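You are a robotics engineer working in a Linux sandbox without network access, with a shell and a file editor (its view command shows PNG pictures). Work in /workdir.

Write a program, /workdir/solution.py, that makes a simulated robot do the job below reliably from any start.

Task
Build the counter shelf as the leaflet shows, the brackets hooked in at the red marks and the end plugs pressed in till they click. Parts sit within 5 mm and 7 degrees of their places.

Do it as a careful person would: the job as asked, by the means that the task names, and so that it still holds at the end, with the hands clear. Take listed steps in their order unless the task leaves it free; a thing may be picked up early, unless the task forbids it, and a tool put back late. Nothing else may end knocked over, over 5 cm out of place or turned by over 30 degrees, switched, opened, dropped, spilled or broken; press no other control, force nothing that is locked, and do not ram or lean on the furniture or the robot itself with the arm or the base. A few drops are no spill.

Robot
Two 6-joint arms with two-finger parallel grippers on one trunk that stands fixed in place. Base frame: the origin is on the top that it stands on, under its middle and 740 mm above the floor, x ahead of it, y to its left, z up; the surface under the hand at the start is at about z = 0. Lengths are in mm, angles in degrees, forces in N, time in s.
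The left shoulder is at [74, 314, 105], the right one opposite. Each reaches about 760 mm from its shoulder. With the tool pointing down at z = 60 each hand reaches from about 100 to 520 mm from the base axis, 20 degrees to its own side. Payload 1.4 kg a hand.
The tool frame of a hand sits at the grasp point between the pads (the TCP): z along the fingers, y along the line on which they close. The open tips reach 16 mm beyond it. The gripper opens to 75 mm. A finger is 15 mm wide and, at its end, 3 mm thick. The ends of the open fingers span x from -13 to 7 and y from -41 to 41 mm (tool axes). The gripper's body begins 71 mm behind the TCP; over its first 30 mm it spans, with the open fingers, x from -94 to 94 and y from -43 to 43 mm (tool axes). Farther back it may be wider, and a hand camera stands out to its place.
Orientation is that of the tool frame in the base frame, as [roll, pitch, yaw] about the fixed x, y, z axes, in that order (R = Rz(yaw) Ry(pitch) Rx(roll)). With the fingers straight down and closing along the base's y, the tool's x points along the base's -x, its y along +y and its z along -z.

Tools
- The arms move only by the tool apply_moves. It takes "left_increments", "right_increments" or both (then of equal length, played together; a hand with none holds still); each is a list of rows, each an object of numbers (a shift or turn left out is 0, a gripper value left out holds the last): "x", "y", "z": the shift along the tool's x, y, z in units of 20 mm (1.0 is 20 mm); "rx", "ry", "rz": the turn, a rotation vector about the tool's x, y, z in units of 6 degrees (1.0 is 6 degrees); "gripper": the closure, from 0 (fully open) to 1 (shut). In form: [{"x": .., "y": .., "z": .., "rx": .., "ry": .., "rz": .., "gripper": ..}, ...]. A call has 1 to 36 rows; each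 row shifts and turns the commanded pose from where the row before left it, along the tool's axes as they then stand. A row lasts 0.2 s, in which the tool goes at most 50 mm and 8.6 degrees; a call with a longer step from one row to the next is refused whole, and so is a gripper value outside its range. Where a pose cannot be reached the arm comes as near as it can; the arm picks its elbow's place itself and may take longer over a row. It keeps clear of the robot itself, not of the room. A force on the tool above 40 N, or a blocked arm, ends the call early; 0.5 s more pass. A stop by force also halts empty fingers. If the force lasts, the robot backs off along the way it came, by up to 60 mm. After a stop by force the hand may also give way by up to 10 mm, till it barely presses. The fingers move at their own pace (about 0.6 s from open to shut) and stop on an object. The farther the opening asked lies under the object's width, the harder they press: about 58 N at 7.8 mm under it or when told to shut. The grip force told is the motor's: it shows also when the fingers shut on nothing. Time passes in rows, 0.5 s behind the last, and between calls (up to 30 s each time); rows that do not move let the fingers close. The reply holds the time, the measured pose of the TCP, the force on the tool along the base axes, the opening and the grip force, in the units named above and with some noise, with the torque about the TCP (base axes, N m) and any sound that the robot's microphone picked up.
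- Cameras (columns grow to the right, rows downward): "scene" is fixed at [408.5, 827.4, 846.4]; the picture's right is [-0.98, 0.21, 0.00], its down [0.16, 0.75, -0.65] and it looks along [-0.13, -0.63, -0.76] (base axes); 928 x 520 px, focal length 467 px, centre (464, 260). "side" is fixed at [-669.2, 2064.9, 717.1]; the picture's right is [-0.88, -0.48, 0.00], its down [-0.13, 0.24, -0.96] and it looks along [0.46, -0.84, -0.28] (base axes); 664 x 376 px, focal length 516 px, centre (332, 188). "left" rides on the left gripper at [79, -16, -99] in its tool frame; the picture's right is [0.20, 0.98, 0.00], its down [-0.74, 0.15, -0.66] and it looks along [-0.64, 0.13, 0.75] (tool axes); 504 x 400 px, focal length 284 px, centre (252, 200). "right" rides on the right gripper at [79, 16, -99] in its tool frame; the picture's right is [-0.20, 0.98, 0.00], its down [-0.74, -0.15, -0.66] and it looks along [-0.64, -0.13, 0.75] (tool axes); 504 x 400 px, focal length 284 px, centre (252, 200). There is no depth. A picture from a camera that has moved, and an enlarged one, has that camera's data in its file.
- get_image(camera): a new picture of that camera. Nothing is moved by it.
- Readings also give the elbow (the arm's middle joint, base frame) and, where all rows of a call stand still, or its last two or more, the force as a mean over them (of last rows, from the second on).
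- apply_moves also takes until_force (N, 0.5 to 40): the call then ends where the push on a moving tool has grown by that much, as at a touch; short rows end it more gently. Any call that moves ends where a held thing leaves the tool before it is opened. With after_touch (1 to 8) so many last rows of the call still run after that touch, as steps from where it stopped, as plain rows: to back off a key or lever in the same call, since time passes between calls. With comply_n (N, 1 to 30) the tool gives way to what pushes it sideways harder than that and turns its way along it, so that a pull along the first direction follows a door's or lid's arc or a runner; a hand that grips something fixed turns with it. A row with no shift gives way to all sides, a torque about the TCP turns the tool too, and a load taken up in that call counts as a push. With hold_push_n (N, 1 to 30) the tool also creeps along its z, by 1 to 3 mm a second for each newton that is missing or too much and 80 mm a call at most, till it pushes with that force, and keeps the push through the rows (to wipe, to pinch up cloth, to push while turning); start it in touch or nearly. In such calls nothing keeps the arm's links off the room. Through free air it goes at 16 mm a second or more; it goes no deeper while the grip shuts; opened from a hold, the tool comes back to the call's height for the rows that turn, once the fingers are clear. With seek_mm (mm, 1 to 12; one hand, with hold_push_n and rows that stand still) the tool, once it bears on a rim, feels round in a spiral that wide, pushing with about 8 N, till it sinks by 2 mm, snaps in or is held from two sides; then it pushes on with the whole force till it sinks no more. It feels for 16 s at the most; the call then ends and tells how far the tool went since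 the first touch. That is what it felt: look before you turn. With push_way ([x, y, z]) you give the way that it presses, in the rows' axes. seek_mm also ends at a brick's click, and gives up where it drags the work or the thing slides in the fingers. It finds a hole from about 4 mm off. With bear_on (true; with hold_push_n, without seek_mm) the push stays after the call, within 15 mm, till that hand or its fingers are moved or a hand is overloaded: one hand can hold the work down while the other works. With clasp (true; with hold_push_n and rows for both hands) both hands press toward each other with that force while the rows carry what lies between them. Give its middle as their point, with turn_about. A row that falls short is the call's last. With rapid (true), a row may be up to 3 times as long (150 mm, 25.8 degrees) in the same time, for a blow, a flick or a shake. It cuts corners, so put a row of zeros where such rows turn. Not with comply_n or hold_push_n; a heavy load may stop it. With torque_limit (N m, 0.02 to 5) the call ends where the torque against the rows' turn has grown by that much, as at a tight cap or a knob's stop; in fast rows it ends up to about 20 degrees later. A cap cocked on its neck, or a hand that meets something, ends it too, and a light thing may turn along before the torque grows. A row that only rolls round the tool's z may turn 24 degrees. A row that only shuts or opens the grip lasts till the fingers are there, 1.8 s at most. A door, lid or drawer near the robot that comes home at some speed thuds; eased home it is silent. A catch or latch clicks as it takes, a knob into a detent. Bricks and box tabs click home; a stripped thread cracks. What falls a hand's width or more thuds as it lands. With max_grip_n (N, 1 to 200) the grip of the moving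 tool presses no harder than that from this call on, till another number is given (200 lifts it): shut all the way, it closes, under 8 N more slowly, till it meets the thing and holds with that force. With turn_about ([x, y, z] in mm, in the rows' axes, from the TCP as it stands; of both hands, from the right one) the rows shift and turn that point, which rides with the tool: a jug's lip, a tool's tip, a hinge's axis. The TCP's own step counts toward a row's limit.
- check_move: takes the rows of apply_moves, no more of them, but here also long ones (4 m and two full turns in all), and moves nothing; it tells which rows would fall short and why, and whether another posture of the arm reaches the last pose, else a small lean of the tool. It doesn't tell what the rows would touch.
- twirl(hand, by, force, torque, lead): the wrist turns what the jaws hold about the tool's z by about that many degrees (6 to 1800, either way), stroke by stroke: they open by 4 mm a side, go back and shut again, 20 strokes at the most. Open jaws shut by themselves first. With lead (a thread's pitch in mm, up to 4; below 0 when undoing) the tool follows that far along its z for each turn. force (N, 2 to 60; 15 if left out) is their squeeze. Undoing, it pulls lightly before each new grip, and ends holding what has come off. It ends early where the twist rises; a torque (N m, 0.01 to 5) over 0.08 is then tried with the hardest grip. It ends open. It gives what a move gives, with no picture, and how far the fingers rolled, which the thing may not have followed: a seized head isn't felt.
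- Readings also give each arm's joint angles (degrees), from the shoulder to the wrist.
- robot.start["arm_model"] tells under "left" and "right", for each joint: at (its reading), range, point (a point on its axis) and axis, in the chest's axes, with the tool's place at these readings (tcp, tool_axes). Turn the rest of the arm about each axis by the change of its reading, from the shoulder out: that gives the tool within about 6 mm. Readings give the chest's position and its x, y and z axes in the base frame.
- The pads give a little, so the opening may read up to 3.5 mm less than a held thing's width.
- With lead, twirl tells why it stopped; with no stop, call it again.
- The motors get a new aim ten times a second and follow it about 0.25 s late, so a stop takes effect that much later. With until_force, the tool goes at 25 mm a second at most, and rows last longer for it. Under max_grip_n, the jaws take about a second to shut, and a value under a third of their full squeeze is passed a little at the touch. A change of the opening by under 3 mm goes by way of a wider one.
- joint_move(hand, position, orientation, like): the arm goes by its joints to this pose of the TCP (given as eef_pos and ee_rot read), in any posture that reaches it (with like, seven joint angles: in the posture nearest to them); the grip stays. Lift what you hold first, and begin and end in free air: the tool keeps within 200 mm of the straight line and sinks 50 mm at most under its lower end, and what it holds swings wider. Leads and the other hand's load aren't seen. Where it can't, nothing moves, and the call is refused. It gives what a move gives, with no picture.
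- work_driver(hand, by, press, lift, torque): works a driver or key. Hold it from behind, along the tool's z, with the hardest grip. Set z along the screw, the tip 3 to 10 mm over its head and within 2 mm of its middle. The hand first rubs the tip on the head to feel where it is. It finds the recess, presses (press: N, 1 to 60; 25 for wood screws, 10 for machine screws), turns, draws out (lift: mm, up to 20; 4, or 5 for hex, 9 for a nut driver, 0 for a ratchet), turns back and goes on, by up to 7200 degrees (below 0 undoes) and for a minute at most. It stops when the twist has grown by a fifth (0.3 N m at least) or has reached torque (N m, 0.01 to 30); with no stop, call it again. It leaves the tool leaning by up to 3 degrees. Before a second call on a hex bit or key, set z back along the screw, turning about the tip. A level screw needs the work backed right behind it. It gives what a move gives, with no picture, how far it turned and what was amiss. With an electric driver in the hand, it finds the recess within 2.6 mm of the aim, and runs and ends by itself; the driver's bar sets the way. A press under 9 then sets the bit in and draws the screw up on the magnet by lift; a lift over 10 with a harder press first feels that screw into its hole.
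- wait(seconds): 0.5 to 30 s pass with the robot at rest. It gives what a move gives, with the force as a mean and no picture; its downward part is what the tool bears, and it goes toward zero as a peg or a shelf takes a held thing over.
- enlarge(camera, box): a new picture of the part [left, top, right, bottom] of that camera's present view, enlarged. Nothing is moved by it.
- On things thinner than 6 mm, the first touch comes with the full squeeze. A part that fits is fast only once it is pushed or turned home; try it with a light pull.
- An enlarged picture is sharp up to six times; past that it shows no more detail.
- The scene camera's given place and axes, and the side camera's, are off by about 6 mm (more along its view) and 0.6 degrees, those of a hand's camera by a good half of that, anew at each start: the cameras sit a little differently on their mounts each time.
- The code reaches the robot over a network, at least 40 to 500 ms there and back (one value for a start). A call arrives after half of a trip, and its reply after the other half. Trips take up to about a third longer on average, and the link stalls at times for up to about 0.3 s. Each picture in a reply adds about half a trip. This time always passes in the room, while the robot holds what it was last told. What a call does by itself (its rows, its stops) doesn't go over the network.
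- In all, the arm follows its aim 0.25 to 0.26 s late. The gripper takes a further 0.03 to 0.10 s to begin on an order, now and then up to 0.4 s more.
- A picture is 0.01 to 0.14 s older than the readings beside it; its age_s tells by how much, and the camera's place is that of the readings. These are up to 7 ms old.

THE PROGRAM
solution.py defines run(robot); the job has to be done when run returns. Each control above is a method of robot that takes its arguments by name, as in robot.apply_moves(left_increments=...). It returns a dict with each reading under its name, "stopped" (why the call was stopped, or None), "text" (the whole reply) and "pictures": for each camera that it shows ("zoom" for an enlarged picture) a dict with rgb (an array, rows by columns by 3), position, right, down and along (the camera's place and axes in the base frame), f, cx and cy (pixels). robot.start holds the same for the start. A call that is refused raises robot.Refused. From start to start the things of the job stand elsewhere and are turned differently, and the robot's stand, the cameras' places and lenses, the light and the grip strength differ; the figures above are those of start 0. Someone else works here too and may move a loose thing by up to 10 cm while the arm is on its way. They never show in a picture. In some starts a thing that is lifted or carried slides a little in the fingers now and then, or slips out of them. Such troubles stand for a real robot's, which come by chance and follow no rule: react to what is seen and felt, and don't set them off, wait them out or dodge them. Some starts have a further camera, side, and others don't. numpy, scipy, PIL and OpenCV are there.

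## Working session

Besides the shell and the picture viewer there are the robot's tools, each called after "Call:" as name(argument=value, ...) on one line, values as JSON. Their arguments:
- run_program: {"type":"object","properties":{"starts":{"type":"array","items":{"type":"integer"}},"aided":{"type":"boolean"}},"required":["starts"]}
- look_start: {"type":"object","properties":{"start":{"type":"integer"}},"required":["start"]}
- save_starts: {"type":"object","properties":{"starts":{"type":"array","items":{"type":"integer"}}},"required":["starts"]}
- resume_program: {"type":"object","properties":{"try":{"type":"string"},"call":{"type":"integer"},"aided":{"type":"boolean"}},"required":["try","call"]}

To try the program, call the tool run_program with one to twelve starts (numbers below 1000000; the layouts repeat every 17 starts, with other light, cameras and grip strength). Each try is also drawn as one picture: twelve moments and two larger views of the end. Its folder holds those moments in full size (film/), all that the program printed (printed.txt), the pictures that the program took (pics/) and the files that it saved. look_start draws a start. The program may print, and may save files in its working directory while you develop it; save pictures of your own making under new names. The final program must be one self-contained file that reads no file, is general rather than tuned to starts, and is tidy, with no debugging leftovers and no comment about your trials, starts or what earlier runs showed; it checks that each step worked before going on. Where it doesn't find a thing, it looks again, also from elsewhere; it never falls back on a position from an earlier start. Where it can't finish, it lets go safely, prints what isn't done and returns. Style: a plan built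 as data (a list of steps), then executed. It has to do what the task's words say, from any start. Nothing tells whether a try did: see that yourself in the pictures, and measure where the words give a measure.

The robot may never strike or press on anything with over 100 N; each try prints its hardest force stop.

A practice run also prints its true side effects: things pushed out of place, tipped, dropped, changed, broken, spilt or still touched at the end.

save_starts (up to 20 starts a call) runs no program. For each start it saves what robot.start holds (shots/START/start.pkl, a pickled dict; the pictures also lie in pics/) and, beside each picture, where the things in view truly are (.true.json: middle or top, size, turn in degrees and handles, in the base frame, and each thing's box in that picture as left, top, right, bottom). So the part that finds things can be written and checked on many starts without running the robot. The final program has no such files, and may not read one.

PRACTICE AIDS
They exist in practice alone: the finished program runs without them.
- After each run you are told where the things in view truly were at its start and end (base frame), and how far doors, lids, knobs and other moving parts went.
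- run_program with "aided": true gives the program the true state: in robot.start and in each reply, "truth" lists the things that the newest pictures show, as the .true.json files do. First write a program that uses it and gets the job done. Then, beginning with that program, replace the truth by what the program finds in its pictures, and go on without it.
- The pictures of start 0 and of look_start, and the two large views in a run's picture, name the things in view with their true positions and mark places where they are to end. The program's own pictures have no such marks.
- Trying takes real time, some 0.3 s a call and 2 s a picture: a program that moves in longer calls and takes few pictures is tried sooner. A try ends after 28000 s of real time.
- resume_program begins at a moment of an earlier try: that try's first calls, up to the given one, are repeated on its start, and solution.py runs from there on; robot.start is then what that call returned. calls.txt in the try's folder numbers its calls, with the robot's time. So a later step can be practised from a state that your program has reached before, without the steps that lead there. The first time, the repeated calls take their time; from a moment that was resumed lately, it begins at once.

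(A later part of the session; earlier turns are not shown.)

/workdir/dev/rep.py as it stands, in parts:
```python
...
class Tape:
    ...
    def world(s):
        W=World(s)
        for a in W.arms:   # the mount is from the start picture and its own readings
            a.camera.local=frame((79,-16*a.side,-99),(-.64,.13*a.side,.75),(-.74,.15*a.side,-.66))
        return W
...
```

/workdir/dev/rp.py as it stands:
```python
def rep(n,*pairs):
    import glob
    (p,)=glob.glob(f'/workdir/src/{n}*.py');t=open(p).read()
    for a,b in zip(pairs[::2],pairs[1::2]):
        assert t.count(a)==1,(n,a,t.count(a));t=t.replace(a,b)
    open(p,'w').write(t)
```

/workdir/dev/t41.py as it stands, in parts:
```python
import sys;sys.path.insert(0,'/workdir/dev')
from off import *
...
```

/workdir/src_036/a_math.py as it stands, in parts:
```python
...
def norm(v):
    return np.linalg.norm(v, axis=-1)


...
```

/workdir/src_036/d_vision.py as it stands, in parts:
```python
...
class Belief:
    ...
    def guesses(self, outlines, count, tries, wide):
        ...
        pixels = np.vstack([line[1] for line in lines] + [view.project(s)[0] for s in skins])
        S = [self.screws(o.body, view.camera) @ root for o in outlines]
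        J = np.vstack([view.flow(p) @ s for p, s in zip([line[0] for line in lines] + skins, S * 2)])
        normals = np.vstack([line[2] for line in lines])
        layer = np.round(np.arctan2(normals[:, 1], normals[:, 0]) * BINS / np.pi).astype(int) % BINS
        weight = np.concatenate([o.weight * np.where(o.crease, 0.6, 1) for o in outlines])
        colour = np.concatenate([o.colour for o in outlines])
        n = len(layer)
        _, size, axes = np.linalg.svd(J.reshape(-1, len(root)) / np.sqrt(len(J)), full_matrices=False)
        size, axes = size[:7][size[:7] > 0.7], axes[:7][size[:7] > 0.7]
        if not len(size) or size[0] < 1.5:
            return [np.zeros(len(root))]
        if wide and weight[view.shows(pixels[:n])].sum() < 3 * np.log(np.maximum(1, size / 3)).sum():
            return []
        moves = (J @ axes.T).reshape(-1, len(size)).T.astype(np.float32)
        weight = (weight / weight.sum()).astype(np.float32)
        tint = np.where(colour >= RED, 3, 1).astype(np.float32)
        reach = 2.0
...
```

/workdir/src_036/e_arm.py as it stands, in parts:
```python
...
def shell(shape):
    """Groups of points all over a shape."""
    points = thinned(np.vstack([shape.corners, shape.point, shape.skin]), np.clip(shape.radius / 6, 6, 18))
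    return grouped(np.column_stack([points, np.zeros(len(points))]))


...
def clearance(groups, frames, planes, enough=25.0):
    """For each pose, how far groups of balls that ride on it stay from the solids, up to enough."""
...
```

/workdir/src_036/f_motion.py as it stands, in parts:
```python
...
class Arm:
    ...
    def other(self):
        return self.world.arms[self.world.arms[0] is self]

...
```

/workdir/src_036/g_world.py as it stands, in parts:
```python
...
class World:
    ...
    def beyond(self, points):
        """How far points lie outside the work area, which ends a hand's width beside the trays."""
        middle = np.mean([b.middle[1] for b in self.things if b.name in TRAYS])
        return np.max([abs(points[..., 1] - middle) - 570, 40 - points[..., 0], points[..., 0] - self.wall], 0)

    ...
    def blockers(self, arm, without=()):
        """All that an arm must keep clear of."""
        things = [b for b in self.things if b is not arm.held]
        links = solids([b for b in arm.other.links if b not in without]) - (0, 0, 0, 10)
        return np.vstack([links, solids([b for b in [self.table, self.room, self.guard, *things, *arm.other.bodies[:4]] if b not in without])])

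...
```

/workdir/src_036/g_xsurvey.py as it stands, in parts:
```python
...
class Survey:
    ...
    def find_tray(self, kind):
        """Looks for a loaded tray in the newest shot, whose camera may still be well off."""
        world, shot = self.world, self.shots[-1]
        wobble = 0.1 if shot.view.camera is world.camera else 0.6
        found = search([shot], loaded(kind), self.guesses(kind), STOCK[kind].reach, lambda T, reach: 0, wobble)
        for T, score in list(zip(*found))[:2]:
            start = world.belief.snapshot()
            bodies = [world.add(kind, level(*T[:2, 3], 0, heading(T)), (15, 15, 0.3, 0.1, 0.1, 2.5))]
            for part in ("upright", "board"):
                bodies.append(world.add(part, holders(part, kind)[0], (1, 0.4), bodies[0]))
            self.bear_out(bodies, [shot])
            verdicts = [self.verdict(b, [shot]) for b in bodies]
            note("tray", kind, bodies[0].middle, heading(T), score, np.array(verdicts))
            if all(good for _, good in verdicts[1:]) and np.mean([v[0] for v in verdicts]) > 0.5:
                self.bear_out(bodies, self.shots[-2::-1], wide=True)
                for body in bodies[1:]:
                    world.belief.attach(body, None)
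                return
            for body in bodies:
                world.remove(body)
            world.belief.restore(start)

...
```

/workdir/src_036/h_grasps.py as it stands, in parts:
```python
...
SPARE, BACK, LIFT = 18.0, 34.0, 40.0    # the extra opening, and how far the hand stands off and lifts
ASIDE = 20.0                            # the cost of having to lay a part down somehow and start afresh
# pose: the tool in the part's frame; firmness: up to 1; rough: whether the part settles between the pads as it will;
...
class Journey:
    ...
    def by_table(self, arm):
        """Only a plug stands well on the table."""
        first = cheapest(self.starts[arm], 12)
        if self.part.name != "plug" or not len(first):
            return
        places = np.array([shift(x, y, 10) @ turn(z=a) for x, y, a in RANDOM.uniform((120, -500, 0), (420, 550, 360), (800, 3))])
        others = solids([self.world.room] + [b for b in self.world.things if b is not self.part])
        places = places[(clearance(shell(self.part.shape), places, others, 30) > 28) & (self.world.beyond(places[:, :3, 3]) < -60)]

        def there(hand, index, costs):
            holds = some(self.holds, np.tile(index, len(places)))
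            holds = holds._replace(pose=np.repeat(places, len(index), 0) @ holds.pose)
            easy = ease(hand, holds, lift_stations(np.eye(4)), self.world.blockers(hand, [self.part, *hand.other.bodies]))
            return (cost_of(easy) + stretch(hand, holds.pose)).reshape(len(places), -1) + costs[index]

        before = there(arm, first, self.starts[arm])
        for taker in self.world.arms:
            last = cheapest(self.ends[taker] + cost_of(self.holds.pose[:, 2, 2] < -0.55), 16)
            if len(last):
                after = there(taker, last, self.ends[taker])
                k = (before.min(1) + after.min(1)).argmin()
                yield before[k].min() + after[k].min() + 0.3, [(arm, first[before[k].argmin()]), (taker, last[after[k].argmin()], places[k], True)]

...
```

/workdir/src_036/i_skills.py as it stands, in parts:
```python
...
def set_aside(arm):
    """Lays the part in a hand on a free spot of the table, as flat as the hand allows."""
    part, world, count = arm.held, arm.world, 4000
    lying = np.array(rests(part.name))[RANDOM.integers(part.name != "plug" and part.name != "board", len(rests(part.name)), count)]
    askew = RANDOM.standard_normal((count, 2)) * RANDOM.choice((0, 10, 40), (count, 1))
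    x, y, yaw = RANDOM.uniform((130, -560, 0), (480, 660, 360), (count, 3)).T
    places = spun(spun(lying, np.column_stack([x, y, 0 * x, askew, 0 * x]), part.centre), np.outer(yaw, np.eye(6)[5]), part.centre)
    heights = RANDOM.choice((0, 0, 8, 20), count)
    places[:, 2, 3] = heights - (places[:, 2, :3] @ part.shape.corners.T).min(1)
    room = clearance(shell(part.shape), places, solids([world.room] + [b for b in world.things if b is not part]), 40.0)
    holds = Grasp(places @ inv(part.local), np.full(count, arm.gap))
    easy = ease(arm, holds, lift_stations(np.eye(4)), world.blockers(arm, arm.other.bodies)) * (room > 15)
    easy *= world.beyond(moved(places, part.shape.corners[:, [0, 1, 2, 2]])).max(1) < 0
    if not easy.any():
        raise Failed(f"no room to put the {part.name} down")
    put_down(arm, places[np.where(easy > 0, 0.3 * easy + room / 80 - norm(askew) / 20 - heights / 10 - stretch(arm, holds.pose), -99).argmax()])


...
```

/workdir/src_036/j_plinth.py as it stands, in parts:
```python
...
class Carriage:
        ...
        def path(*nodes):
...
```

```bash
cd /workdir && python3 - <<'E'
import sys;sys.path.insert(0,'/workdir/dev')
from rp import rep
rep('d_vi','''        _, size, axes = np.linalg.svd(J.reshape(-1, len(root)) / np.sqrt(len(J)), full_matrices=False)
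''','''        _, size, axes = svd(J.reshape(-1, len(root)) / np.sqrt(len(J)), full_matrices=False, lapack_driver="gesvd")
''')
rep('g_xs','''            if all(good for _, good in verdicts[1:]) and np.mean([v[0] for v in verdicts]) > 0.5:''',
'''            if all(good for _, good in verdicts[1:]) and np.mean([v[0] for v in verdicts]) > max(0.5, 0.62 - 0.04 * self.round):''')
rep('h_gr','''        places = places[(clearance(shell(self.part.shape), places, others, 30) > 28) & (self.world.beyond(places[:, :3, 3]) < -60)]
''','''        places = places[(clearance(shell(self.part.shape), places, others, 30) > 28) & (self.world.beyond(places[:, :3, 3]) < -60)
                        & (norm(places[:, :2, 3]) > ELBOW_ROOM)]
''','''ASIDE = 20.0  ''','''ELBOW_ROOM = 230.0                      # no part is laid down nearer to the trunk than this
ASIDE = 20.0  ''')
rep('i_sk','''world.blockers(arm, arm.other.bodies)) * (room > 15)
''','''world.blockers(arm, arm.other.bodies)) * (room > 15) * (np.hypot(x, y) > ELBOW_ROOM)
''')
E
cat src/a_math.py src/c_parts.py src/g_world.py
```

```text
import collections
import contextlib
import copy
import functools
import itertools
import re

import cv2
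import numpy as np
from scipy.sparse import coo_matrix
from scipy.sparse.csgraph import dijkstra
from scipy.spatial import ConvexHull
from scipy.spatial.transform import Rotation


# ---------------------------------------------------------------------------
# Poses (4 x 4 matrices; mm and degrees)
# ---------------------------------------------------------------------------

def rot(vector):
    """The rotation matrix of a rotation vector."""
    return cv2.Rodrigues(np.radians(np.asarray(vector, float)))[0]


def rotvec(matrix):
    return np.degrees(Rotation.from_matrix(matrix[..., :3, :3]).as_rotvec())


def pose(position=(0, 0, 0), rotation=None):
    T = np.eye(4)
    T[:3, 3] = position
    if rotation is not None:
        T[:3, :3] = rotation
    return T


def shift(x=0.0, y=0.0, z=0.0):
    return pose((x, y, z))


def shifts(vectors):
    T = np.tile(np.eye(4), (np.size(vectors) // 3, 1, 1))
    T[:, :3, 3] = np.reshape(vectors, (-1, 3))
    return T


def turn(x=0.0, y=0.0, z=0.0):
    """Turns about the fixed x, y and z axes, in that order."""
    return pose(rotation=rot((0, 0, z)) @ rot((0, y, 0)) @ rot((x, 0, 0)))


def level(x, y, z, yaw):
    return shift(x, y, z) @ turn(z=yaw)


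def inv(T):
    return pose(-T[:3, :3].T @ T[:3, 3], T[:3, :3].T)


def apply(T, points):
    return np.asarray(points, float) @ T[:3, :3].T + T[:3, 3]


def norm(v):
    return np.linalg.norm(v, axis=-1)


def unit(v):
    v = np.asarray(v, float)
    return v / (norm(v)[..., None] + 1e-12)


def frame(position, z, y):
    """The pose (or poses) with this z axis, and the y axis as near to y as can be."""
    z = unit(z)
    x = unit(np.cross(y, z))
    T = np.tile(np.eye(4), (*x.shape[:-1], 1, 1))
    T[..., :3, 0], T[..., :3, 1], T[..., :3, 2], T[..., :3, 3] = x, np.cross(z, x), z, position
    return T


def nudged(T, twist, pivot):
    """T turned by twist[3:] about the pivot and shifted by twist[:3]."""
    R = rot(twist[3:])
    return pose(pivot + twist[:3] - R @ pivot, R) @ T


def difference(A, B, point=(0, 0, 0)):
    """The shift of a point of A, and the turn, that bring A to B."""
    return np.r_[apply(B, point) - apply(A, point), rotvec(B[:3, :3] @ A[:3, :3].T)]


def blend(A, B, share):
    return nudged(A, share * difference(A, B), A[:3, 3])


def screws(T):
    """For shifts along and turns about a frame's axes: the shift at the base's origin, and the turn (6 x 6)."""
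    S = np.zeros((6, 6))
    S[:3, :3] = S[3:, 3:] = T[:3, :3]
    S[:3, 3:] = np.radians(np.cross(T[:3, 3], T[:3, :3].T)).T
    return S


def sway(points):
    """How points move with a screw (points x 3 x 6)."""
    turned = np.radians(np.cross(np.eye(3), points[:, None])).transpose(0, 2, 1)
    return np.concatenate([np.broadcast_to(np.eye(3), turned.shape), turned], 2)


def heading(T, axis=0):
    return np.degrees(np.arctan2(T[1, axis], T[0, axis]))


def wrap(angle):
    return (angle + 180) % 360 - 180


# ---------------------------------------------------------------------------
# The kit. In the finished shelf x runs along it, y to its back and z up
# ---------------------------------------------------------------------------

SOCKET_X, SOCKET_Y, PLINTH_TOP = 120.0, 55.0, 17.5
PEG_X, HOLE_Y, BOARD = 85.0, -38.0, 9.2


def plinth_shape():
    pieces, marks = [(box(170, 85, (0, PLINTH_TOP)), WOOD, 1)], []
    for x in (-SOCKET_X, SOCKET_X):
        socket = layers((18.5, 15.35, PLINTH_TOP), (18.5, 15.35, 66.1), (17.4, 14.25, 68.6))
        pieces.append((socket + (x, SOCKET_Y, 0), GREY, 0))
        marks.append((patch(14.4, 11.4, (68.6, 68.6)) + (x, SOCKET_Y, 0), (0, 0, 1), None))
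    return Shape(pieces, marks)


def upright_shape():
    """Its origin is the middle of its foot."""
    marks = [(patch(10.6, 7.6, (280, 280)), (0, 0, 1), None)]
    for s in (-1, 1):
        marks += [(patch((3.3 * s, 7.7 * s), (-10, -10), (z, z + 18)), (0, -1, 0), None) for z in range(62, 223, 32)]
        for z in (62, 190):
            marks += [(patch((8.1 * s, 13.1 * s), (-10, -10), (z, z + 50)), (0, -1, 0), RED),
                      (patch((13.1 * s, 13.1 * s), (-10, 4), (z, z + 50)), (s, 0, 0), RED)]
    return Shape([(layers((11.5, 8.5, 0), (13.1, 10, 3), (13.1, 10, 280)), GREY, 0)], marks)


def bracket_shape():
    """Its origin is the top of its heel."""
    pieces = [(prism((-6.8, 6.8), [(0, 0), (0, -48), (-12, -48), (-106, -14), (-106, 0)]), GREY, 0),
              (box(6.8, (-106, -100), (0, 6)), GREY, 0)]
    hook = [(3.7, -2), (8, -2), (9.5, -3.5), (9.5, -12.4), (8, -13.9), (5.2, -13.9), (3.7, -12.4)]
    for z, x in itertools.product((0, -32), ((4.2, 6.8), (-6.8, -4.2))):
        pieces += [(box(x, (0, 3.7), (z - 8, z - 2)), GREY, 0), (prism(x, hook) + (0, 0, z), GREY, 0)]
    return Shape(pieces)


def board_shape():
    """Its origin is the middle of its underside."""
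    pieces, marks = [(box(160, 48, (0, BOARD)), WOOD, 0.5)], []
    for s in (-1, 1):
        pieces.append((layers((4, (-28, 30), 0), (2, (-26, 28), -6)) + (106 * s, 0, 0), WOOD, 0))
        marks += [(ring(PEG_X * s, HOLE_Y, z, 4.2), (0, 0, z - 5), None) for z in (0, BOARD)]
    return Shape(pieces, marks)


def rail_shape():
    """Its origin is the middle of its underside."""
    pieces = [(box(120, 6, (0, 20)), GREEN, 1)]
    for x in (-PEG_X, PEG_X):
        pieces += [(np.vstack([ring(x, 0, 0, 3.2, 6), ring(x, 0, -4.5, 3.2, 6)]), GREEN, 0),
                   (np.vstack([ring(x, 0, -4.5, 3.2, 6), ring(x, 0, -8, 1.5, 6)]), GREEN, 0)]
    return Shape(pieces)


def plug_shape():
    """Its origin is the middle of its head's underside."""
    return Shape([(box(12.9, 9.9, (0, 14)), GREY, 1.5), (layers((9.5, 6.5, 0), (9.5, 6.5, -8), (8.3, 5.3, -10)), GREY, 0)])


def tray_shape(side):
    """Its y runs away from the robot; side is 1 for the left tray and -1 for the right one."""
    boxes = [box(110, 170, (0, 8))]
    for s in (-1, 1):
        boxes += [box((107 * s, 110 * s), 170, (8, 15)), box(107, (167 * s, 170 * s), (8, 15)),
                  box((25 + 3.6 * s, 25 + 7.4 * s), (-80, 120), (8, 18)), box((-95, -61), (95 * s, 105 * s), (8, 18)),
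                  box((78 + 5.5 * s, 78 + 9.3 * s), 60, (8, 30))]
        boxes += [box((-25 + 7.2 * s, -25 + 11 * s), (y - 53, y - 23), (8, 28)) for y in (0, 155)]
    boxes += [box((-34, -16), (y - 136, y - 124), (8, 41)) for y in (0, 155)]
    return Shape([(corners * (-side, 1, 1), GREY, 0.7) for corners in boxes])


def leaflet_shape():
    """A folded card that stands like a tent."""
    return Shape([(prism((-210, 210), [(96.5 * s, 0), (88 * s, 0), (38, 248), (38, 265)]), GREY, 0) for s in (-1, 1)])


SHAPES = {"plinth": plinth_shape(), "upright": upright_shape(), "bracket": bracket_shape(), "board": board_shape(),
          "rail": rail_shape(), "plug": plug_shape(), "left tray": tray_shape(1), "right tray": tray_shape(-1),
          "leaflet": leaflet_shape()}


def flips(height, turns=(0, 180)):
    """The half turns that leave a part of this height in much the same space."""
    return [shift(z=height / 2) @ turn(x=x) @ turn(z=z) @ shift(z=-height / 2) for x in (0, 180) for z in turns]


FLIPS = {"board": flips(BOARD), "upright": flips(280), "rail": flips(20, [0])}
TRAYS = ("left tray", "right tray")
FIXTURES = ("plinth", *TRAYS, "leaflet")


def grid(*ranges):
    return np.array(list(itertools.product(*map(np.atleast_1d, ranges))), float)


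# weight: N; grips: (axis to close along, width, points for the pads); flats: (way to close along, width, middle, height) for
# pinching it where it lies flat; turns: about z, those that leave it the same; keys: the points that must line up, to
# within slack; way: its offsets from its place, from free air on, each with the push (N) at its end and how near to it
# the keys must come; caught: from this near to its place it would drag the shelf along if pulled out
Part = collections.namedtuple("Part", "weight grips flats turns keys slack way caught", defaults=[(), (0,), None, None, None, 0])
PARTS = {
    "plinth": Part(7, [(axis, width, grid((-SOCKET_X, SOCKET_X), SOCKET_Y, 52)) for axis, width in ((0, 37), (1, 30.7))]),
    "upright": Part(2.2, [(0, 26.2, grid(0, 0, range(80, 221, 20))), (1, 20, grid(0, 0, range(80, 221, 35)))], (), (0,),
                    grid((-13, 13), 0, (0, 30)), (1.5, 1.5, 7),
                    [((0, 0, 62), 0, 0), ((0, 0, 38), (0, 0, -0.5), 8), ((0, 0, 0), (0, 0, -4), 3.5)], 36),
    "bracket": Part(0.7, [(0, 13.6, grid(0, range(-96, -5, 10), (-6, -13))), (2, 48, grid((-7, 0, 7), (-7, -4), -24))],
                    [((0, 0.17, 0.98), 52.3 + 0.362 * y, (0, y, -26.2 - 0.181 * y), 13.6) for y in range(-90, -19, 10)], (0,),
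                    grid(0, 9, (-8, -40)), (0.7, 3, 1.8),
                    [((0, -15, 9), 0, 0), ((0, 0, 9), (0, 1, 0), 4), ((0, 0, 0), (0, 0.5, -4), 3)]),
    "board": Part(1.8, [(2, BOARD, np.vstack([grid(range(-75, 76, 25), (-34, -24, 24, 34), 4.6), grid((-145, 145), (-34, -15, 10), 4.6)]))],
                  (), (0,), grid((-120, 120), (-48, 48), 0), (2.5, 3, 5),
                  [((0, -7, 17), 0, 0), ((0, 0, 15), (0, 1.3, 0), 7), ((0, 0, 0), (0, 1.2, -2.5), 3.8)]),
    "rail": Part(0.5, [(1, 12, grid(range(-60, 61, 20), 0, (12, 15))), (2, 20, grid(range(-50, 51, 25), (-7, 0, 7), 10))],
                 [((0, 0, 1), 20, (x, 0, 10), 12) for x in (-55, 0, 55)], (0, 180),
                 grid((-PEG_X, PEG_X), 0, -8), (1.3, 1.3, 3.5),
                 [((0, 0, 14), 0, 0), ((0, 0, 0), (0, 0, -3), 2.5)]),
    "plug": Part(0.1, [(0, 25.8, grid(0, (-3, 0, 3), (9, 12, 15))), (1, 19.8, grid((-4, 0, 4), 0, (9, 12, 15))),
                       (0, 19, grid(0, 0, -13)), (1, 13, grid(0, 0, -13))], (), (0, 180),
                 grid((-8, 8), 0, -10), (1.1, 1.1, 3),
                 [((0, 0, 15), 0, 0), ((0, 0, 2), (0, 0, -2), 3)]),
}
# ---------------------------------------------------------------------------
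# The world: the robot, the things around it, and looking at them
# ---------------------------------------------------------------------------

def upright_axes(body):
    """The base frame's axes at a body's middle."""
    return shift(*body.middle)


def trunk(margin):
    return [rod_piece((0, 0, 80), (-130, 0, 500), 30 + margin), (np.vstack([ring(0, 0, z, 53 + margin) for z in (0, 72 + margin)]), GREY, 0)]


class World:
    def __init__(self, robot):
        self.robot, self.belief, self.things, self.clicked = robot, Belief(), [], False
        self.lost, self.errors = [], []        # the parts to seek, and all that were not where they seemed to be
        self.mishaps, self.setbacks = [], 0    # in the present step: the legs that went wrong, and all fresh starts
        self.arms = [Arm(self, "left", 1), Arm(self, "right", -1)]
        self.camera = Body("scene", None, camera_pose(robot.start["pictures"]["scene"]))
        self.lens = Lens(robot.start["pictures"]["scene"], self.camera)
        self.belief.loosen(self.camera, (6, 6, 10, 0.6, 0.6, 0.6))
        self.first_doubt = self.belief.cov.copy()
        plates = [(box((22, 98), (y - 102, y + 102), (0, 4)), GREY, 0) for y in (-300, 300)]
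        self.table = Body("table", Shape([(box((-150, 900), 1200, (-40, 0)), WOOD, 0), *plates]))
        self.plates = Body("plates", Shape(plates))
        self.set_guard(11)
        self.furnish(560, box((190, 900), 1200, (0, 105)), layers(((350, 900), (-280, 420), 0), ((485, 900), (-280, 420), 275)))

    def furnish(self, wall, *unexplored):
        """Higher up, where the wrists come, the wall is given a wider berth."""
        boxes = [box((wall, wall + 80), 1200, (0, 900)), box((wall - 18, wall), 1200, (170, 900)), *unexplored]
        self.wall, self.room = wall, Body("room", Shape([(corners, GREY, 0) for corners in boxes] + trunk(0)))

    def set_guard(self, margin):
        """The robot wants some room round its trunk."""
        self.guard = Body("guard", Shape(trunk(margin)))

    def set_wall(self):
        """The wall stands just behind the trays and the leaflet."""
        behind = {"left tray": 255, "right tray": 255, "leaflet": 125}
        self.furnish(np.median([b.middle[0] + behind[b.name] for b in self.things if b.name in behind]))

    def beyond(self, points):
        """How far points lie outside the work area, which ends a hand's width beside the trays."""
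        middle = np.mean([b.middle[1] for b in self.things if b.name in TRAYS])
        return np.max([abs(points[..., 1] - middle) - 570, 40 - points[..., 0], points[..., 0] - self.wall], 0)

    def add(self, kind, T, spread, parent=None):
        body = Body(kind, SHAPES[kind], T, parent)
        self.things.append(body)
        self.belief.loosen(body, spread, upright_axes(body))
        return body

    def find(self, kind):
        return [b for b in self.things if b.name == kind]

    def remove(self, body):
        self.belief.forget(body)
        self.things.remove(body)

    def holder(self, body):
        return next((arm for arm in self.arms if arm.held is body), None)

    def is_built(self, body):
        """Whether it bears another part, or is borne by one."""
        return body.parent in self.things or any(b.parent is body for b in self.things)

    def blockers(self, arm, without=()):
        """All that an arm must keep clear of."""
        things = [b for b in self.things if b is not arm.held]
        links = solids([b for b in arm.other.links if b not in without]) - (0, 0, 0, 10)
        return np.vstack([links, solids([b for b in [self.table, self.room, self.guard, *things, *arm.other.bodies[:4]] if b not in without])])

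    def call(self, name, **arguments):
        """Calls the robot and takes in its reply."""
        try:
            reply = getattr(self.robot, name)(**arguments)
        except self.robot.Refused as refusal:
            raise Barred(f"{name} was refused: {refusal}") from refusal
        self.text = reply["text"]
        for sound in re.findall("snap|click|pop", self.text.partition("heard:")[2]):
            self.clicked = sound != "pop"
        for arm in self.arms if "left_eef_pos" in reply else ():
            before = arm.motors
            arm.read(reply)
            if arm.name + "_increments" in arguments or arm.sweep(arm.motors, before) > 3:
                arm.stirred(before)
            if reply["stopped"]:
                arm.command = arm.reading
            arm.adrift |= bool(reply["stopped"]) or arm.name + " hand out of reach" in self.text
        for arm in self.arms:
            if arm.held and arm.empty():
                part, arm.held = arm.held, None
                part.anchor = part.pose
                self.belief.attach(part, None)
                raise Lost(part)
        return reply

    def send(self, name, aims, **options):
        """A call with rows that command motor angles."""
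        commands = {arm: arm.command for arm in aims}
        rows = {arm.name + "_increments": arm.rows(a) for arm, a in aims.items()}
        try:
            return self.call(name, **rows, **options)
        except Barred:
            name = None
            raise
        finally:
            for arm in aims if name != "apply_moves" else ():
                arm.command = commands[arm]

    def play(self, aims, **options):
        """Commands the motors of one arm or both, row by row."""
        if not all(np.isfinite(a).all() for a in aims.values()):
            raise Barred("out of reach")
        first = 2 + int(max(abs(a[0] - arm.commanded).max() for arm, a in aims.items()) / (7 if options.get("rapid") else 2.5))
        aims = {arm: np.vstack([np.linspace(arm.commanded, a[0], first)[1:-1], a]) for arm, a in aims.items()}
        count = max(len(a) for a in aims.values())
        shares = np.linspace(0, 1, min(count, 30) + 1)[1:]
        self.send("check_move", {arm: a[np.round(shares * (len(a) - 1)).astype(int)] for arm, a in aims.items()})
        if "fall short" in self.text:
            raise Barred(self.text)
        for rows in np.array_split(np.arange(count), (count + 35) // 36):
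            stopped = self.send("apply_moves", {arm: a[np.minimum(rows, len(a) - 1)] for arm, a in aims.items()}, **options)["stopped"]
            if stopped:
                raise Failed(stopped)

    def scenery(self, eye):
        """What can hide things from a camera; eye is an arm or the world itself."""
        robot = [b for arm in self.arms for b in arm.bodies if arm is not eye or b is not arm.wrist]
        return [*self.things, *robot, self.plates]

    def in_sight(self, eye, body):
        """Whether most of a body ought to show in a camera's pictures."""
        points, hiding = apply(body.pose, body.shape.skin[:60]), screens([b for b in self.scenery(eye) if b is not body])
        return (eye.lens.shows(eye.lens.project(points)[0]) & ~hidden(eye.camera.pose[:3, 3], points, hiding)).mean() > 0.45

    def view(self, eye, spot=None, width=None):
        """A new picture, or one enlarged to show a width (mm) around a spot."""
        name = eye.camera.name
        if spot is None:
            return View(self.call("get_image", camera=name)["pictures"][name], eye.camera)
        (pixel,), (depth,) = eye.lens.project([spot])
        size = eye.lens.size * np.clip(width * eye.lens.f / depth / eye.lens.size[1], 0.2, 0.8)
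        corner = np.clip(pixel - size / 2, 0, eye.lens.size - size)
        zoom = self.call("enlarge", camera=name, box=[int(v) for v in (*corner, *(corner + size))])
        return View(zoom["pictures"]["zoom"], eye.camera)

    def digest(self, eye, view, wanted=(), wide=False):
        """Fits what is known to a view, with a wider search for wanted things. Gives the things that it bears out."""
        belief, scene = self.belief, self.scenery(eye)
        shown = [b for b in self.things if b.name != "leaflet" and view.shows(view.project(apply(b.pose, b.shape.point[::5]))[0], -30).any()]
        for body in shown:
            belief.loosen(body, (0.06, 0.03))
        doubts = {b: belief.doubt(b, None if b.parent is None else b.parent) for b in shown}
        known = [b for b in shown if doubts[b] < 2.5 + min(doubts.values())]
        outlines = belief.fit(view, known, scene, wide=wide)
        outlines += [o for body in shown if body not in known for o in belief.fit(view, [body], scene, 0.5, 3, wide=wide and not outlines)]
        seen = {o.body: support([o]) for o in outlines}
        for root in dict.fromkeys(b.chain()[-1] if self.is_built(b) else b for b in wanted):
            group = [b for b in shown if root in b.chain()]
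            for size in (3, 8, 20) if root.name in FIXTURES or (root.shape.radius > 100 and self.holder(root)) else (3, 8):
                before = np.mean([seen.get(b, 0) for b in group]) if root in group else 1
                if before < (0.35 if root.name in FIXTURES else 0.75):
                    start = belief.snapshot()
                    self.unsettle(root, size)
                    found = {o.body: support([o]) for o in belief.fit(view, group, scene, 0.55, 12 if root.name in FIXTURES else 3)}
                    if sum(found.values()) / len(group) > before + (0.25 if root.name in FIXTURES else 0.08):
                        note("re-found", root.name, size, before, *found.values())
                        seen.update(found)
                    else:
                        belief.restore(start)
        return list(seen)

    def unsettle(self, body, size):
        """Allows for a thing having moved by about this many mm."""
        arm = self.holder(body)
        if arm:
            self.belief.loosen(body, size * np.array([1, 0.5, 1, 1.2, 1.2, 1.2] if arm.rough else [1, 0.05, 1, 0.1, 1.2, 0.1]), arm.hand.pose)
        elif body.parent is None:
            tilt = 0.01 if body.name in FIXTURES else 0.2
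            self.belief.loosen(body, size * np.array([1, 1, tilt, tilt, tilt, 40 / (20 + body.shape.radius)]), upright_axes(body))
        else:
            self.belief.loosen(body, (0.6 * size, 30 * size / (20 + body.shape.radius)))

    def look(self, eye, wanted=(), spots=(), width=90):
        """Looks with a camera, and closer at some spots. Gives the things that it saw."""
        seen = self.digest(eye, self.view(eye), wanted) if eye is not self or not len(spots) else []
        blockers = screens([b for b in self.scenery(eye) if b not in wanted])
        for spot in spots:
            if eye.lens.shows(eye.lens.project([spot])[0])[0] and not hidden(eye.camera.pose[:3, 3], spot[None], blockers, 25)[0]:
                unsure = [b for b in wanted if self.holder(b) or not (b in seen or self.is_built(b))]
                unsure = [b for b in unsure if eye is not self or (self.holder(b) and b.shape.radius > 100)]
                seen += self.digest(eye, self.view(eye, spot, width), unsure)
        return seen

    def find_fingers(self, arm):
        """Finds how the hand's camera sits, from where it sees the fingertips."""
        tips = [Body("tip", TIPS[s], shift(y=s * arm.gap / 2), arm.hand) for s in (-1, 1)]
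        view = self.view(arm, apply(arm.hand.pose, (-5, 0, 0)), 100)
        return len(self.belief.fit(view, tips, tips, 0.5)) == 2

    def viewpoints(self, arm, targets, span, rise, ghosts=(), count=40):
        """Free postures in which the arm's camera looks at one of the targets; rise favours those from above."""
        found, others = np.zeros((0, 6)), solids([*arm.other.bodies, *ghosts])
        for spare in (15, 10, 5, 0, -6):
            way = unit(RANDOM.standard_normal((6000, 3)) + (0, 0, rise * (0.5 + spare / 30)))
            eyes = targets[RANDOM.integers(len(targets), size=6000)] + way * RANDOM.uniform(span[0], span[1] + 150 - 10 * spare, (6000, 1))
            q = arm.posture(frame(eyes, -way, RANDOM.standard_normal((6000, 3))) @ turn(x=-17) @ inv(arm.camera.local))
            q = q[(arm.leeway(q) > 3) & (eyes[:, 2] > 60)][:400]
            q = q[arm.room(q, self.blockers(arm), enough=45) > 24 + spare] if len(q) else q
            q = q[arm.room(q, others, enough=65) > 42 + spare] if len(q) else q
            found = np.vstack([found, q])[:count]
            if len(found) > count / 2:
                break
        return found

    def previews(self, arm, q):
        """For each posture, the lens and what would screen its view."""
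        lens, others = copy.copy(arm.lens), screens([b for b in self.scenery(arm) if b not in arm.bodies])
        for T in arm.base.pose @ tool_pose(q):
            lens.camera, hand = Body("camera", None, T @ arm.camera.local), arm.hand_at(T, arm.gap)
            yield lens, [np.vstack(pair) for pair in zip(others, screens(hand[:1] + hand[2:]))]

    def lookouts(self, arm, points, worth):
        """Postures from which the arm's camera sees most of some points, with what that is worth, the best first."""
        q = self.viewpoints(arm, points[RANDOM.choice(len(points), 500, p=worth / worth.sum())], (230, 450), 1.8, count=70)
        q = q[arm.height(q, None) > 105] if len(q) else q
        values = np.array([lens.sight(points, hiding) @ worth for lens, hiding in self.previews(arm, q)]) / (1 + arm.sweep(q, arm.q) / 6000)
        return [(values[k], arm, q[k]) for k in np.argsort(-values)[:3]]

    def vantages(self, arm, spots, bodies, ghosts=()):
        """Postures from which the arm's camera tells where the bodies are at some spots, the best first."""
        q, costs = self.viewpoints(arm, np.vstack([spots, np.mean(spots, 0)]), (130, 330), 0.5, ghosts), []
        for lens, hiding in self.previews(arm, q):
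            cost = 0.0
            for body in bodies:
                at_spot = screws(shift(*min(spots, key=lambda s: norm(s - body.middle))))
                info = at_spot.T @ Outline(lens, body, hiding, 120).evidence()[0] @ at_spot
                spread = np.diag(np.linalg.inv(info + np.eye(6) / 4))
                cost += spread[:3].sum() + 0.5 * spread[3:].sum()
            costs.append(cost)
        return q[np.argsort(np.array(costs) * (1 + arm.sweep(q, arm.q) / 3000))][:3]

    def send_to(self, arm, postures):
        """Moves an arm to the first of some postures that it can get to. Gives whether there was one."""
        for q in postures:
            with contextlib.suppress(Failed):
                arm.go(q)
                return True
        return False
```

```bash
cd /workdir && sed -i 's/^from scipy.sparse import coo_matrix/from scipy.linalg import svd\nfrom scipy.sparse import coo_matrix/' src/a_math.py && cat src/f_motion.py; python3 -m pyflakes --version; python3 -m pylint --version; python3 -m flake8 --version
```

```text
class Failed(Exception):
    """A step didn't work."""


class Barred(Failed):
    """The robot can't make a move."""


class Lost(Exception):
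    """A thing isn't where it was."""


class Arm:
    """One arm: where it is, where it may go, and the calls that move it."""

    def __init__(self, world, name, side):
        self.world, self.name, self.side = world, name, side
        self.shoulder = shift(60, 300 * side, 105.1)
        self.base = Body("base", None, self.shoulder @ shift(1.3, -1.3, -1.2) @ turn(y=-0.96))
        self.links = [Body("link", Shape([rod_piece(*r[1:]) for r in rods(side) if r[0] == k]), parent=self.base) for k in range(5)]
        self.linkage = Linkage(self.base, self.links)
        self.hand = Body(name + " hand", PALM, parent=self.linkage)
        self.fingers = [Body("finger", FINGERS[s], parent=self.hand) for s in (-1, 1)]
        self.wrist = Body("link", Shape([rod_piece(*r[1:]) for r in rods(side) if r[0] == 6]), parent=self.hand)
        self.balls = {}
        for link, a, b, radius in rods(side)[1:]:
            centres = np.linspace(a, b, 2 + int(norm(np.subtract(a, b)) / (0.8 * radius)))
            self.balls.setdefault(link, []).extend([*c, radius] for c in centres)
        self.balls = {link: grouped(np.array(balls, float)) for link, balls in self.balls.items()}
        self.held, self.rough, self.shut, self.adrift = None, False, False, False
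        self.motors, self.command, self.bias, self.carrying = None, None, np.zeros(6), np.zeros(3)
        self.rest = np.array([30 * side, -35, 90, 60, 0, 0.0])
        self.tremor = np.array([side, 1, -1, 1, side, side])
        start, belief = world.robot.start, world.belief
        self.read(start)
        picture = start["pictures"][name]
        self.camera = Body(name, None, inv(self.shoulder @ self.reading) @ camera_pose(picture), self.hand)
        self.lens = Lens(picture, self.camera)
        belief.loosen(self.base, (3.5, 2, 2, 0.25, 0.3, 0.25))
        belief.loosen(self.linkage, (0.3, 0.3, 0.3, 0.5, 1.3, 1.6))
        belief.loosen(self.hand, (0.7, 0.25))
        belief.loosen(self.camera, (3.8, 0.35))
        shared = np.zeros(len(belief.cov))
        shared[belief.own(self.base)][[0, 2]], shared[belief.own(self.linkage)][3] = (13, -2.5), 3.5
        belief.cov += np.outer(shared, shared)

    def read(self, reply):
        self.reading = inv(self.shoulder) @ shift(*reply[self.name + "_eef_pos"]) @ turn(*reply[self.name + "_ee_rot"])
        told, exact = reply[self.name + "_joint angles"], joints(self.reading)
        told = np.array([-self.side * told[0], told[1], told[3], told[4], self.side * (told[5] - 90), -self.side * told[6]])
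        self.motors = exact if abs(exact - told).max() < 0.3 else told
        self.gap, self.force = reply[self.name + "_finger_gap"], np.array(reply[self.name + "_ft_force"])
        if self.command is None:
            self.command = self.reading
        lag = ((self.motors - self.commanded) / friction(self.motors)).clip(-1, 1)
        self.linkage.angles = self.motors + FLEX * gravity(link_frames(self.motors)[0]) + BACKLASH * lag
        self.linkage.displace(self.linkage.errors, 0)
        for finger, s in zip(self.fingers, (-1, 1)):
            finger.local = shift(y=s * self.gap / 2)

    def stirred(self, before):
        """After a move from a posture: what was known of the hand's own small error fades."""
        keep = np.exp(-self.sweep(self.motors, before) / 250) * 0.93
        self.hand.local = blend(np.eye(4), self.hand.local, keep)
        self.world.belief.loosen(self.hand, np.sqrt(1 - keep ** 2) * np.array([0.7, 0.25]), keep=keep)
        if self.held:
            self.world.belief.loosen(self.held, (0.4, 0.05, 0.4, 0.1, 0.5, 0.1), self.hand.pose)

    @property
    def q(self):
        return self.linkage.angles + self.linkage.errors

    @property
    def commanded(self):
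        """The motor angles that the robot was last told."""
        q = joints(self.command)
        return q if np.isfinite(q).all() else self.motors

    @property
    def bodies(self):
        return [self.hand, self.wrist, *self.fingers, *self.links]

    @property
    def other(self):
        return self.world.arms[self.world.arms[0] is self]

    def hand_at(self, T, gap):
        """The hand's bodies as they would stand at a pose."""
        places = [T, T] + [T @ shift(y=s * min(gap, 75) / 2) for s in (-1, 1)]
        return [Body(b.name, b.shape, place) for b, place in zip(self.bodies, places)]

    def ghost(self, q, gap=None):
        """The arm's bodies as they would stand in a posture."""
        frames = self.base.pose @ link_frames(q)[0]
        return self.hand_at(frames[6], self.gap if gap is None else gap) + [Body(b.name, b.shape, T) for b, T in zip(self.links, frames)]

    def posture(self, T):
        return joints(inv(self.base.pose) @ T)

    def leeway(self, q):
        return leeway(q - self.linkage.errors)

    def hand_balls(self, gap):
        fingers = [moved(shift(y=s * min(gap, 75) / 2), shell(FINGERS[s]))[0] for s in (-1, 1)]
        return np.vstack([self.balls[6], shell(PALM), *fingers])

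    def room(self, q, blockers, gap=None, load=None, enough=25.0, hand=True):
        """How far the arm, with a load (groups of balls in the tool frame), stays from the solids and from itself."""
        frames = self.base.pose @ link_frames(q)
        hand = self.hand_balls(self.gap if gap is None else gap) if hand else self.balls[6]
        hand = hand if load is None else np.vstack([hand, load])
        rooms = [clearance(hand, frames[:, 6], blockers, enough)]
        rooms += [clearance(self.balls[k], frames[:, k], blockers, enough) for k in range(1, 5)]
        rooms += [(clearance(balls, np.linalg.solve(frames[:, k], frames[:, 6]), self.links[k].shape.planes) - 5) * enough / 13
                  for k, balls in enumerate((hand, hand, load)) if balls is not None]
        rooms.append(clearance(hand, frames[:, 6], FEET.planes) * enough / 13)
        return np.min(rooms, 0)

    def apart(self, q, ghost, gap, enough=40.0):
        """How far the arm stays from the other arm's ghost; links count as bulkier than they are, as the robot wants."""
        frames = self.base.pose @ link_frames(q)
        balls = self.hand_balls(gap)
        rooms = [clearance(balls, frames[:, 6], solids(ghost[:4]), enough), clearance(balls, frames[:, 6], solids(ghost[4:]), enough + 22) - 22]
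        return np.min(rooms + [clearance(self.balls[k], frames[:, k], solids(ghost), enough + 22) - 22 for k in range(1, 5)], 0)

    def empty(self):
        """Whether the fingers have shut on nothing."""
        return self.gap < 5

    def load(self):
        return moved(self.held.local, shell(self.held.shape))[0] if self.held else None

    def sweep(self, a, b):
        """About how far (mm) the fastest point of the arm goes between postures."""
        return norm((b - a) * (8, 8, 6, 4.5, 3.5, 3.5 if self.held else 2))

    def height(self, q, load):
        """The lowest point of the hand and its load."""
        balls = np.vstack([self.hand_balls(self.gap)] + ([] if load is None else [load])).reshape(-1, 4)
        T = self.base.pose @ tool_pose(q)
        return (T[:, 2, :3] @ balls[:, :3].T - balls[:, 3]).min(1) + T[:, 2, 3]

    def way_out(self, start, margin):
        """Postures that lead out of a tight place by the roomiest small steps."""
        blockers, load, path = self.world.blockers(self), self.load(), [start]
        for _ in range(30):
            steps = RANDOM.standard_normal((80, 6)) * (1, 1, 1.3, 1.8, 2.2, 3) + 1.5 * (path[-1] - path[-2:][0])
            q = path[-1] + 12 * steps / self.sweep(steps, 0)[:, None]
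            room = self.room(q, blockers, None, load, margin + 3) - 99 * ~(leeway(joints(tool_pose(q - self.linkage.errors))) > 1)
            k = (room + 0.1 * self.sweep(q, start) + 0.15 * self.height(q, load)).argmax()
            if room[k] < 0:
                break
            path.append(q[k])
            if room[k] > margin:
                break
        return path

    def route(self, goal, margin):
        """Postures from the present one to the goal."""
        path = self.connect(self.q, goal, margin, 200)
        for margin in (margin, margin - 4, margin - 8):
            if not path:
                head, tail = (self.way_out(q, margin) for q in (self.q, goal))
                path = self.connect(head[-1], tail[-1], margin, 400)
                path = path and head[:-1] + path + tail[-2::-1]
        if not path:
            raise Failed(f"no free way for the {self.name} arm")
        return path

    def connect(self, start, goal, margin, attempts, high=100):
        """Postures from one to another, joined by free straight stretches that keep high; or None."""
        blockers, load = self.world.blockers(self), self.load()
        ends, lows = self.room([start, goal], blockers, None, load, margin + 3), self.height([start, goal], load)

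        def free(a, b):
            q = np.linspace(a, b, 2 + int(self.sweep(a, b) / 12))[1:]
            gone = np.column_stack([self.sweep(q, start), self.sweep(q, goal)])
            bad = self.room(q, blockers, None, load, margin + 3) < np.minimum(margin, (ends + 0.1 * gone).min(1) - 1.5)
            bad |= self.height(q, load) < np.minimum(high, (lows + 0.15 * gone).min(1) - 12)
            bad |= np.isnan(joints(tool_pose(q - self.linkage.errors))[:, 1])
            return q[:np.append(bad, True).argmax()], len(q)

        def joined(a, b):
            q, count = free(a, b)
            return len(q) == count

        if joined(start, goal):
            return [start, goal]
        trees = [[[start]], [[goal]]]
        for attempt in range(attempts):
            target = start + RANDOM.random() * (goal - start) + (0, -15, -10, 0, 0, 0)
            target = target + RANDOM.standard_normal(6) * (15 + attempt / 10)
            if attempt % 3 == 2:
                tree = trees[1 - attempt % 2]
                target = tree[RANDOM.integers(len(tree))][-1] + RANDOM.standard_normal(6) * (5, 5, 6, 9, 9, 12)
            target = np.clip(target, LOW + 4 + self.linkage.errors, HIGH - 4 + self.linkage.errors)
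            found = []
            for tree in (trees if attempt % 2 else trees[::-1]):
                branch = tree[self.sweep(np.array([b[-1] for b in tree]), target).argmin()]
                q, count = free(branch[-1], target)
                if not len(q):
                    break
                tree += [branch + [p] for p in q[::-1][::10]][::-1]
                found.append(len(q) == count)
                target = q[-1]
            if found[1:] == [True]:
                break
        else:
            return None
        path = trees[0][-1] + trees[1][-1][-2::-1]
        for _ in range(14):
            i, j = sorted(RANDOM.integers(len(path) - 1, size=2))
            a, b = (path[k] + RANDOM.random() * (path[k + 1] - path[k]) for k in (i, j))
            if i < j and joined(a, b):
                path = path[:i + 1] + [a, b] + path[j + 1:]
        return path

    def led(self, aims):
        """The aims, with each joint led by as much as it will trail."""
        lead, result = self.commanded - self.motors, []
        limits = np.linspace(friction(aims[0]), friction(aims[-1]), len(aims))
        for q, step, limit in zip(aims, np.diff(aims, axis=0, prepend=aims[:1]), limits):
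            lead = (lead + 2 * step).clip(-limit, limit)
            result.append(q + lead)
        return np.array(result)

    def paced(self, path, mm=35.0, degrees=7.0):
        """The aims for a path, easing in and out, and slow where it is tight."""
        counts = [2 + int(self.sweep(a, b) / 6) for a, b in zip(path, path[1:])]
        postures, aims = (np.vstack(list(map(np.linspace, q, q[1:], counts))) for q in (path, [self.aim(q) for q in path]))
        q = self.led(aims)
        T = tool_pose(q)
        turned = norm(rotvec(T[1:, :3, :3] @ T[:-1, :3, :3].transpose(0, 2, 1)))
        steps = np.max([norm(np.diff(T[:, :3, 3], axis=0)) / mm, turned / degrees, abs(np.diff(q, axis=0)).max(1) / 11], 0)
        steps *= np.interp(self.room(postures[1:], self.world.blockers(self), load=self.load()), (6, 20), (3.5, 1))
        done = np.r_[0, np.cumsum(steps + 1e-9)]
        pace = np.ones(int(np.ceil(done[-1] + 2.2)))
        pace[[1, -2]], pace[[0, -1]] = 0.65, 0.25
        return np.column_stack([np.interp(np.cumsum(pace) / pace.sum() * done[-1], done, column) for column in q.T])

    def aim(self, q, push=0):
        """The motor angles to command for a posture, bearing the load and pushing at its middle, else at the TCP."""
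        frames = link_frames(q)[0]
        point = apply(frames[6] @ self.held.local, self.held.centre) if self.held else frames[6, :3, 3]
        bearing = torques(frames, point, (0, 0, PARTS[self.held.name].weight if self.held else 0))
        pushing = torques(frames, point, np.broadcast_to(push, 3))
        return q - self.linkage.errors - (FLEX + DROOP) * gravity(frames) + GIVE * bearing + (GIVE + FLEX) * pushing

    def rows(self, aims):
        """The rows that command these motor angles, one after the other."""
        rows = []
        for T in tool_pose(np.clip(aims, LOW - 0.8, HIGH + 0.8)):
            step, self.command = inv(self.command) @ T, T
            rows.append(dict(zip(("x", "y", "z", "rx", "ry", "rz"), np.r_[step[:3, 3] / 20, rotvec(step) / 6].tolist())))
        return rows

    def stand_off(self, T):
        """A pose near T, and in a straight line from it, that leaves room for a coarse move."""
        lengths, ways = np.array([5, 10, 16, 24, 32, 44, 58, 74]), unit(grid(*[(0, -1, 1)] * 3))
        ways = np.vstack([ways, -T[:3, 2]])
        q = self.posture(np.array([[shift(*way * length) @ T for way in ways] for length in lengths]))
        within = self.leeway(q) > 1.5
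        room = np.full(within.shape, -99.0)
        room[within] = self.room(q[within], self.world.blockers(self), load=self.load())
        score = np.where(np.minimum.accumulate(room) > room[0, 0] - 0.5, np.minimum(room, 21), -99) - 0.06 * lengths[:, None]
        length, way = np.unravel_index(score.argmax(), score.shape)
        return self.base.pose @ tool_pose(q[length, way]) if score.max() > max(room[0, 0], 0) + 1.5 else T

    def go(self, goal):
        """Moves to a posture by a free way. It may end some millimetres off."""
        if self.room(self.q, self.world.blockers(self), load=self.load())[0] < 14:
            with contextlib.suppress(Barred):
                self.glide(self.stand_off(self.hand.pose), pace=4, strength=1.6, fade=4)
        for margin in (22, 30, 40):
            with contextlib.suppress(*[Barred] * (margin < 40)):
                self.world.play({self: self.paced(self.route(goal, margin))})
                break
        self.bias *= 0.4
        if self.adrift or (abs(self.motors - self.commanded) > 1.5 + 2 * friction(self.motors)).any():
            self.realign()

    def within_range(self, q):
        """The posture nearest to q that the joints allow; the other joints keep the tool's place."""
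        over = q - np.clip(q, LOW + self.linkage.errors, HIGH + self.linkage.errors)
        if not abs(over).max() < 8:
            raise Barred(f"out of the {self.name} arm's reach")
        if over.any():
            frames = link_frames(q)[0]
            J = np.linalg.solve(screws(frames[6]), joint_screws(frames)) * np.repeat((1, 1.5), 3)[:, None]
            q = q - over + np.linalg.lstsq(J * (over == 0), J @ over, rcond=None)[0]
        return q

    def line(self, T, push=0, pace=3.0, strength=2.6, fade=10, tremor=1.0, via=()):
        """The aims for straight moves that end with a push. A fading tremor keeps the joints from sticking."""
        poses = []
        for start, end in zip([self.hand.pose, *via], [*via, T]):
            way = difference(start, end)
            count = int(max(norm(way[:3]), 3 * norm(way[3:])) / pace) + 1
            poses += [blend(start, end, (k + 1) / count) for k in range(count)]
        q = np.array([self.within_range(p) for p in self.posture(np.array(poses) @ inv(self.hand.local))])
        aims, limit = np.array([self.aim(p, self.carrying) for p in q]), friction(q[-1])
        lead = (1 - 0.4 * tremor) * np.clip(q - self.q, -limit, limit)
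        pushing = np.linspace(aims[-1], self.aim(q[-1], self.carrying + push), 5 if np.any(push) else 1)
        aims = np.vstack([aims + lead, pushing[1:], pushing[[-1] * (fade + 1)]])
        size = tremor * np.r_[np.full(len(aims) - fade - 1, min(2.0, strength)), np.linspace(strength, 0.9, fade), 0]
        return aims + self.bias + (size * (-1) ** np.arange(len(aims))[::-1])[:, None] * self.tremor * limit

    def glide(self, T, **options):
        """Moves straight to a pose, with less tremor where there is no room for it. Gives how far off it ends."""
        for tremor in (1.0, 0.6, 0.0):
            with contextlib.suppress(*[Barred] * (tremor > 0)):
                self.world.play({self: self.line(T, tremor=tremor, **options)}, rapid=True)
                return difference(self.hand.pose, T)

    def hover(self, T, **options):
        """Glides to a pose in free air, and aims the better from now on for how far off it ends."""
        miss = self.glide(T, **options)
        self.learn(T)
        return miss

    def rub(self, T, push, **options):
        """Glides to a pose, bearing on with a push all the way."""
        try:
            self.carrying = push
            return self.glide(T, **options)
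        finally:
            self.carrying = np.zeros(3)

    def learn(self, T, share=0.45):
        off = np.nan_to_num(self.posture(T @ inv(self.hand.local)) - self.q)
        self.bias = np.clip(0.9 * self.bias + share * off, -2.5, 2.5)

    def set_gap(self, gap):
        if gap == 0 or self.shut or abs(self.gap - gap) > 2:
            self.shut = gap == 0
            if self.sweep(self.commanded, self.aim(self.q)) > 12:
                with contextlib.suppress(Barred):
                    self.world.play({self: self.aim(self.q)[None]}, rapid=True)
            self.world.call("apply_moves", **{self.name + "_increments": [{"gripper": 1 - min(gap, 75) / 75}]})

    def pinch_air(self):
        """Shuts the empty fingers, to press with them."""
        self.set_gap(0)
        self.shut = False

    def realign(self):
        """In free air, makes the robot's commanded pose and the one kept here the same again."""
        command = tool_pose(np.clip(self.aim(self.q), LOW + 1, HIGH - 1))
        T = self.shoulder @ command
        angles = Rotation.from_matrix(T[:3, :3]).as_euler("xyz", degrees=True)
        with contextlib.suppress(Barred):
            if not self.world.call("joint_move", hand=self.name, position=T[:3, 3].tolist(), orientation=angles.tolist())["stopped"]:
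                self.command, self.adrift = command, False
python3.13: No module named pyflakes
python3.13: No module named pylint
python3.13: No module named flake8
```

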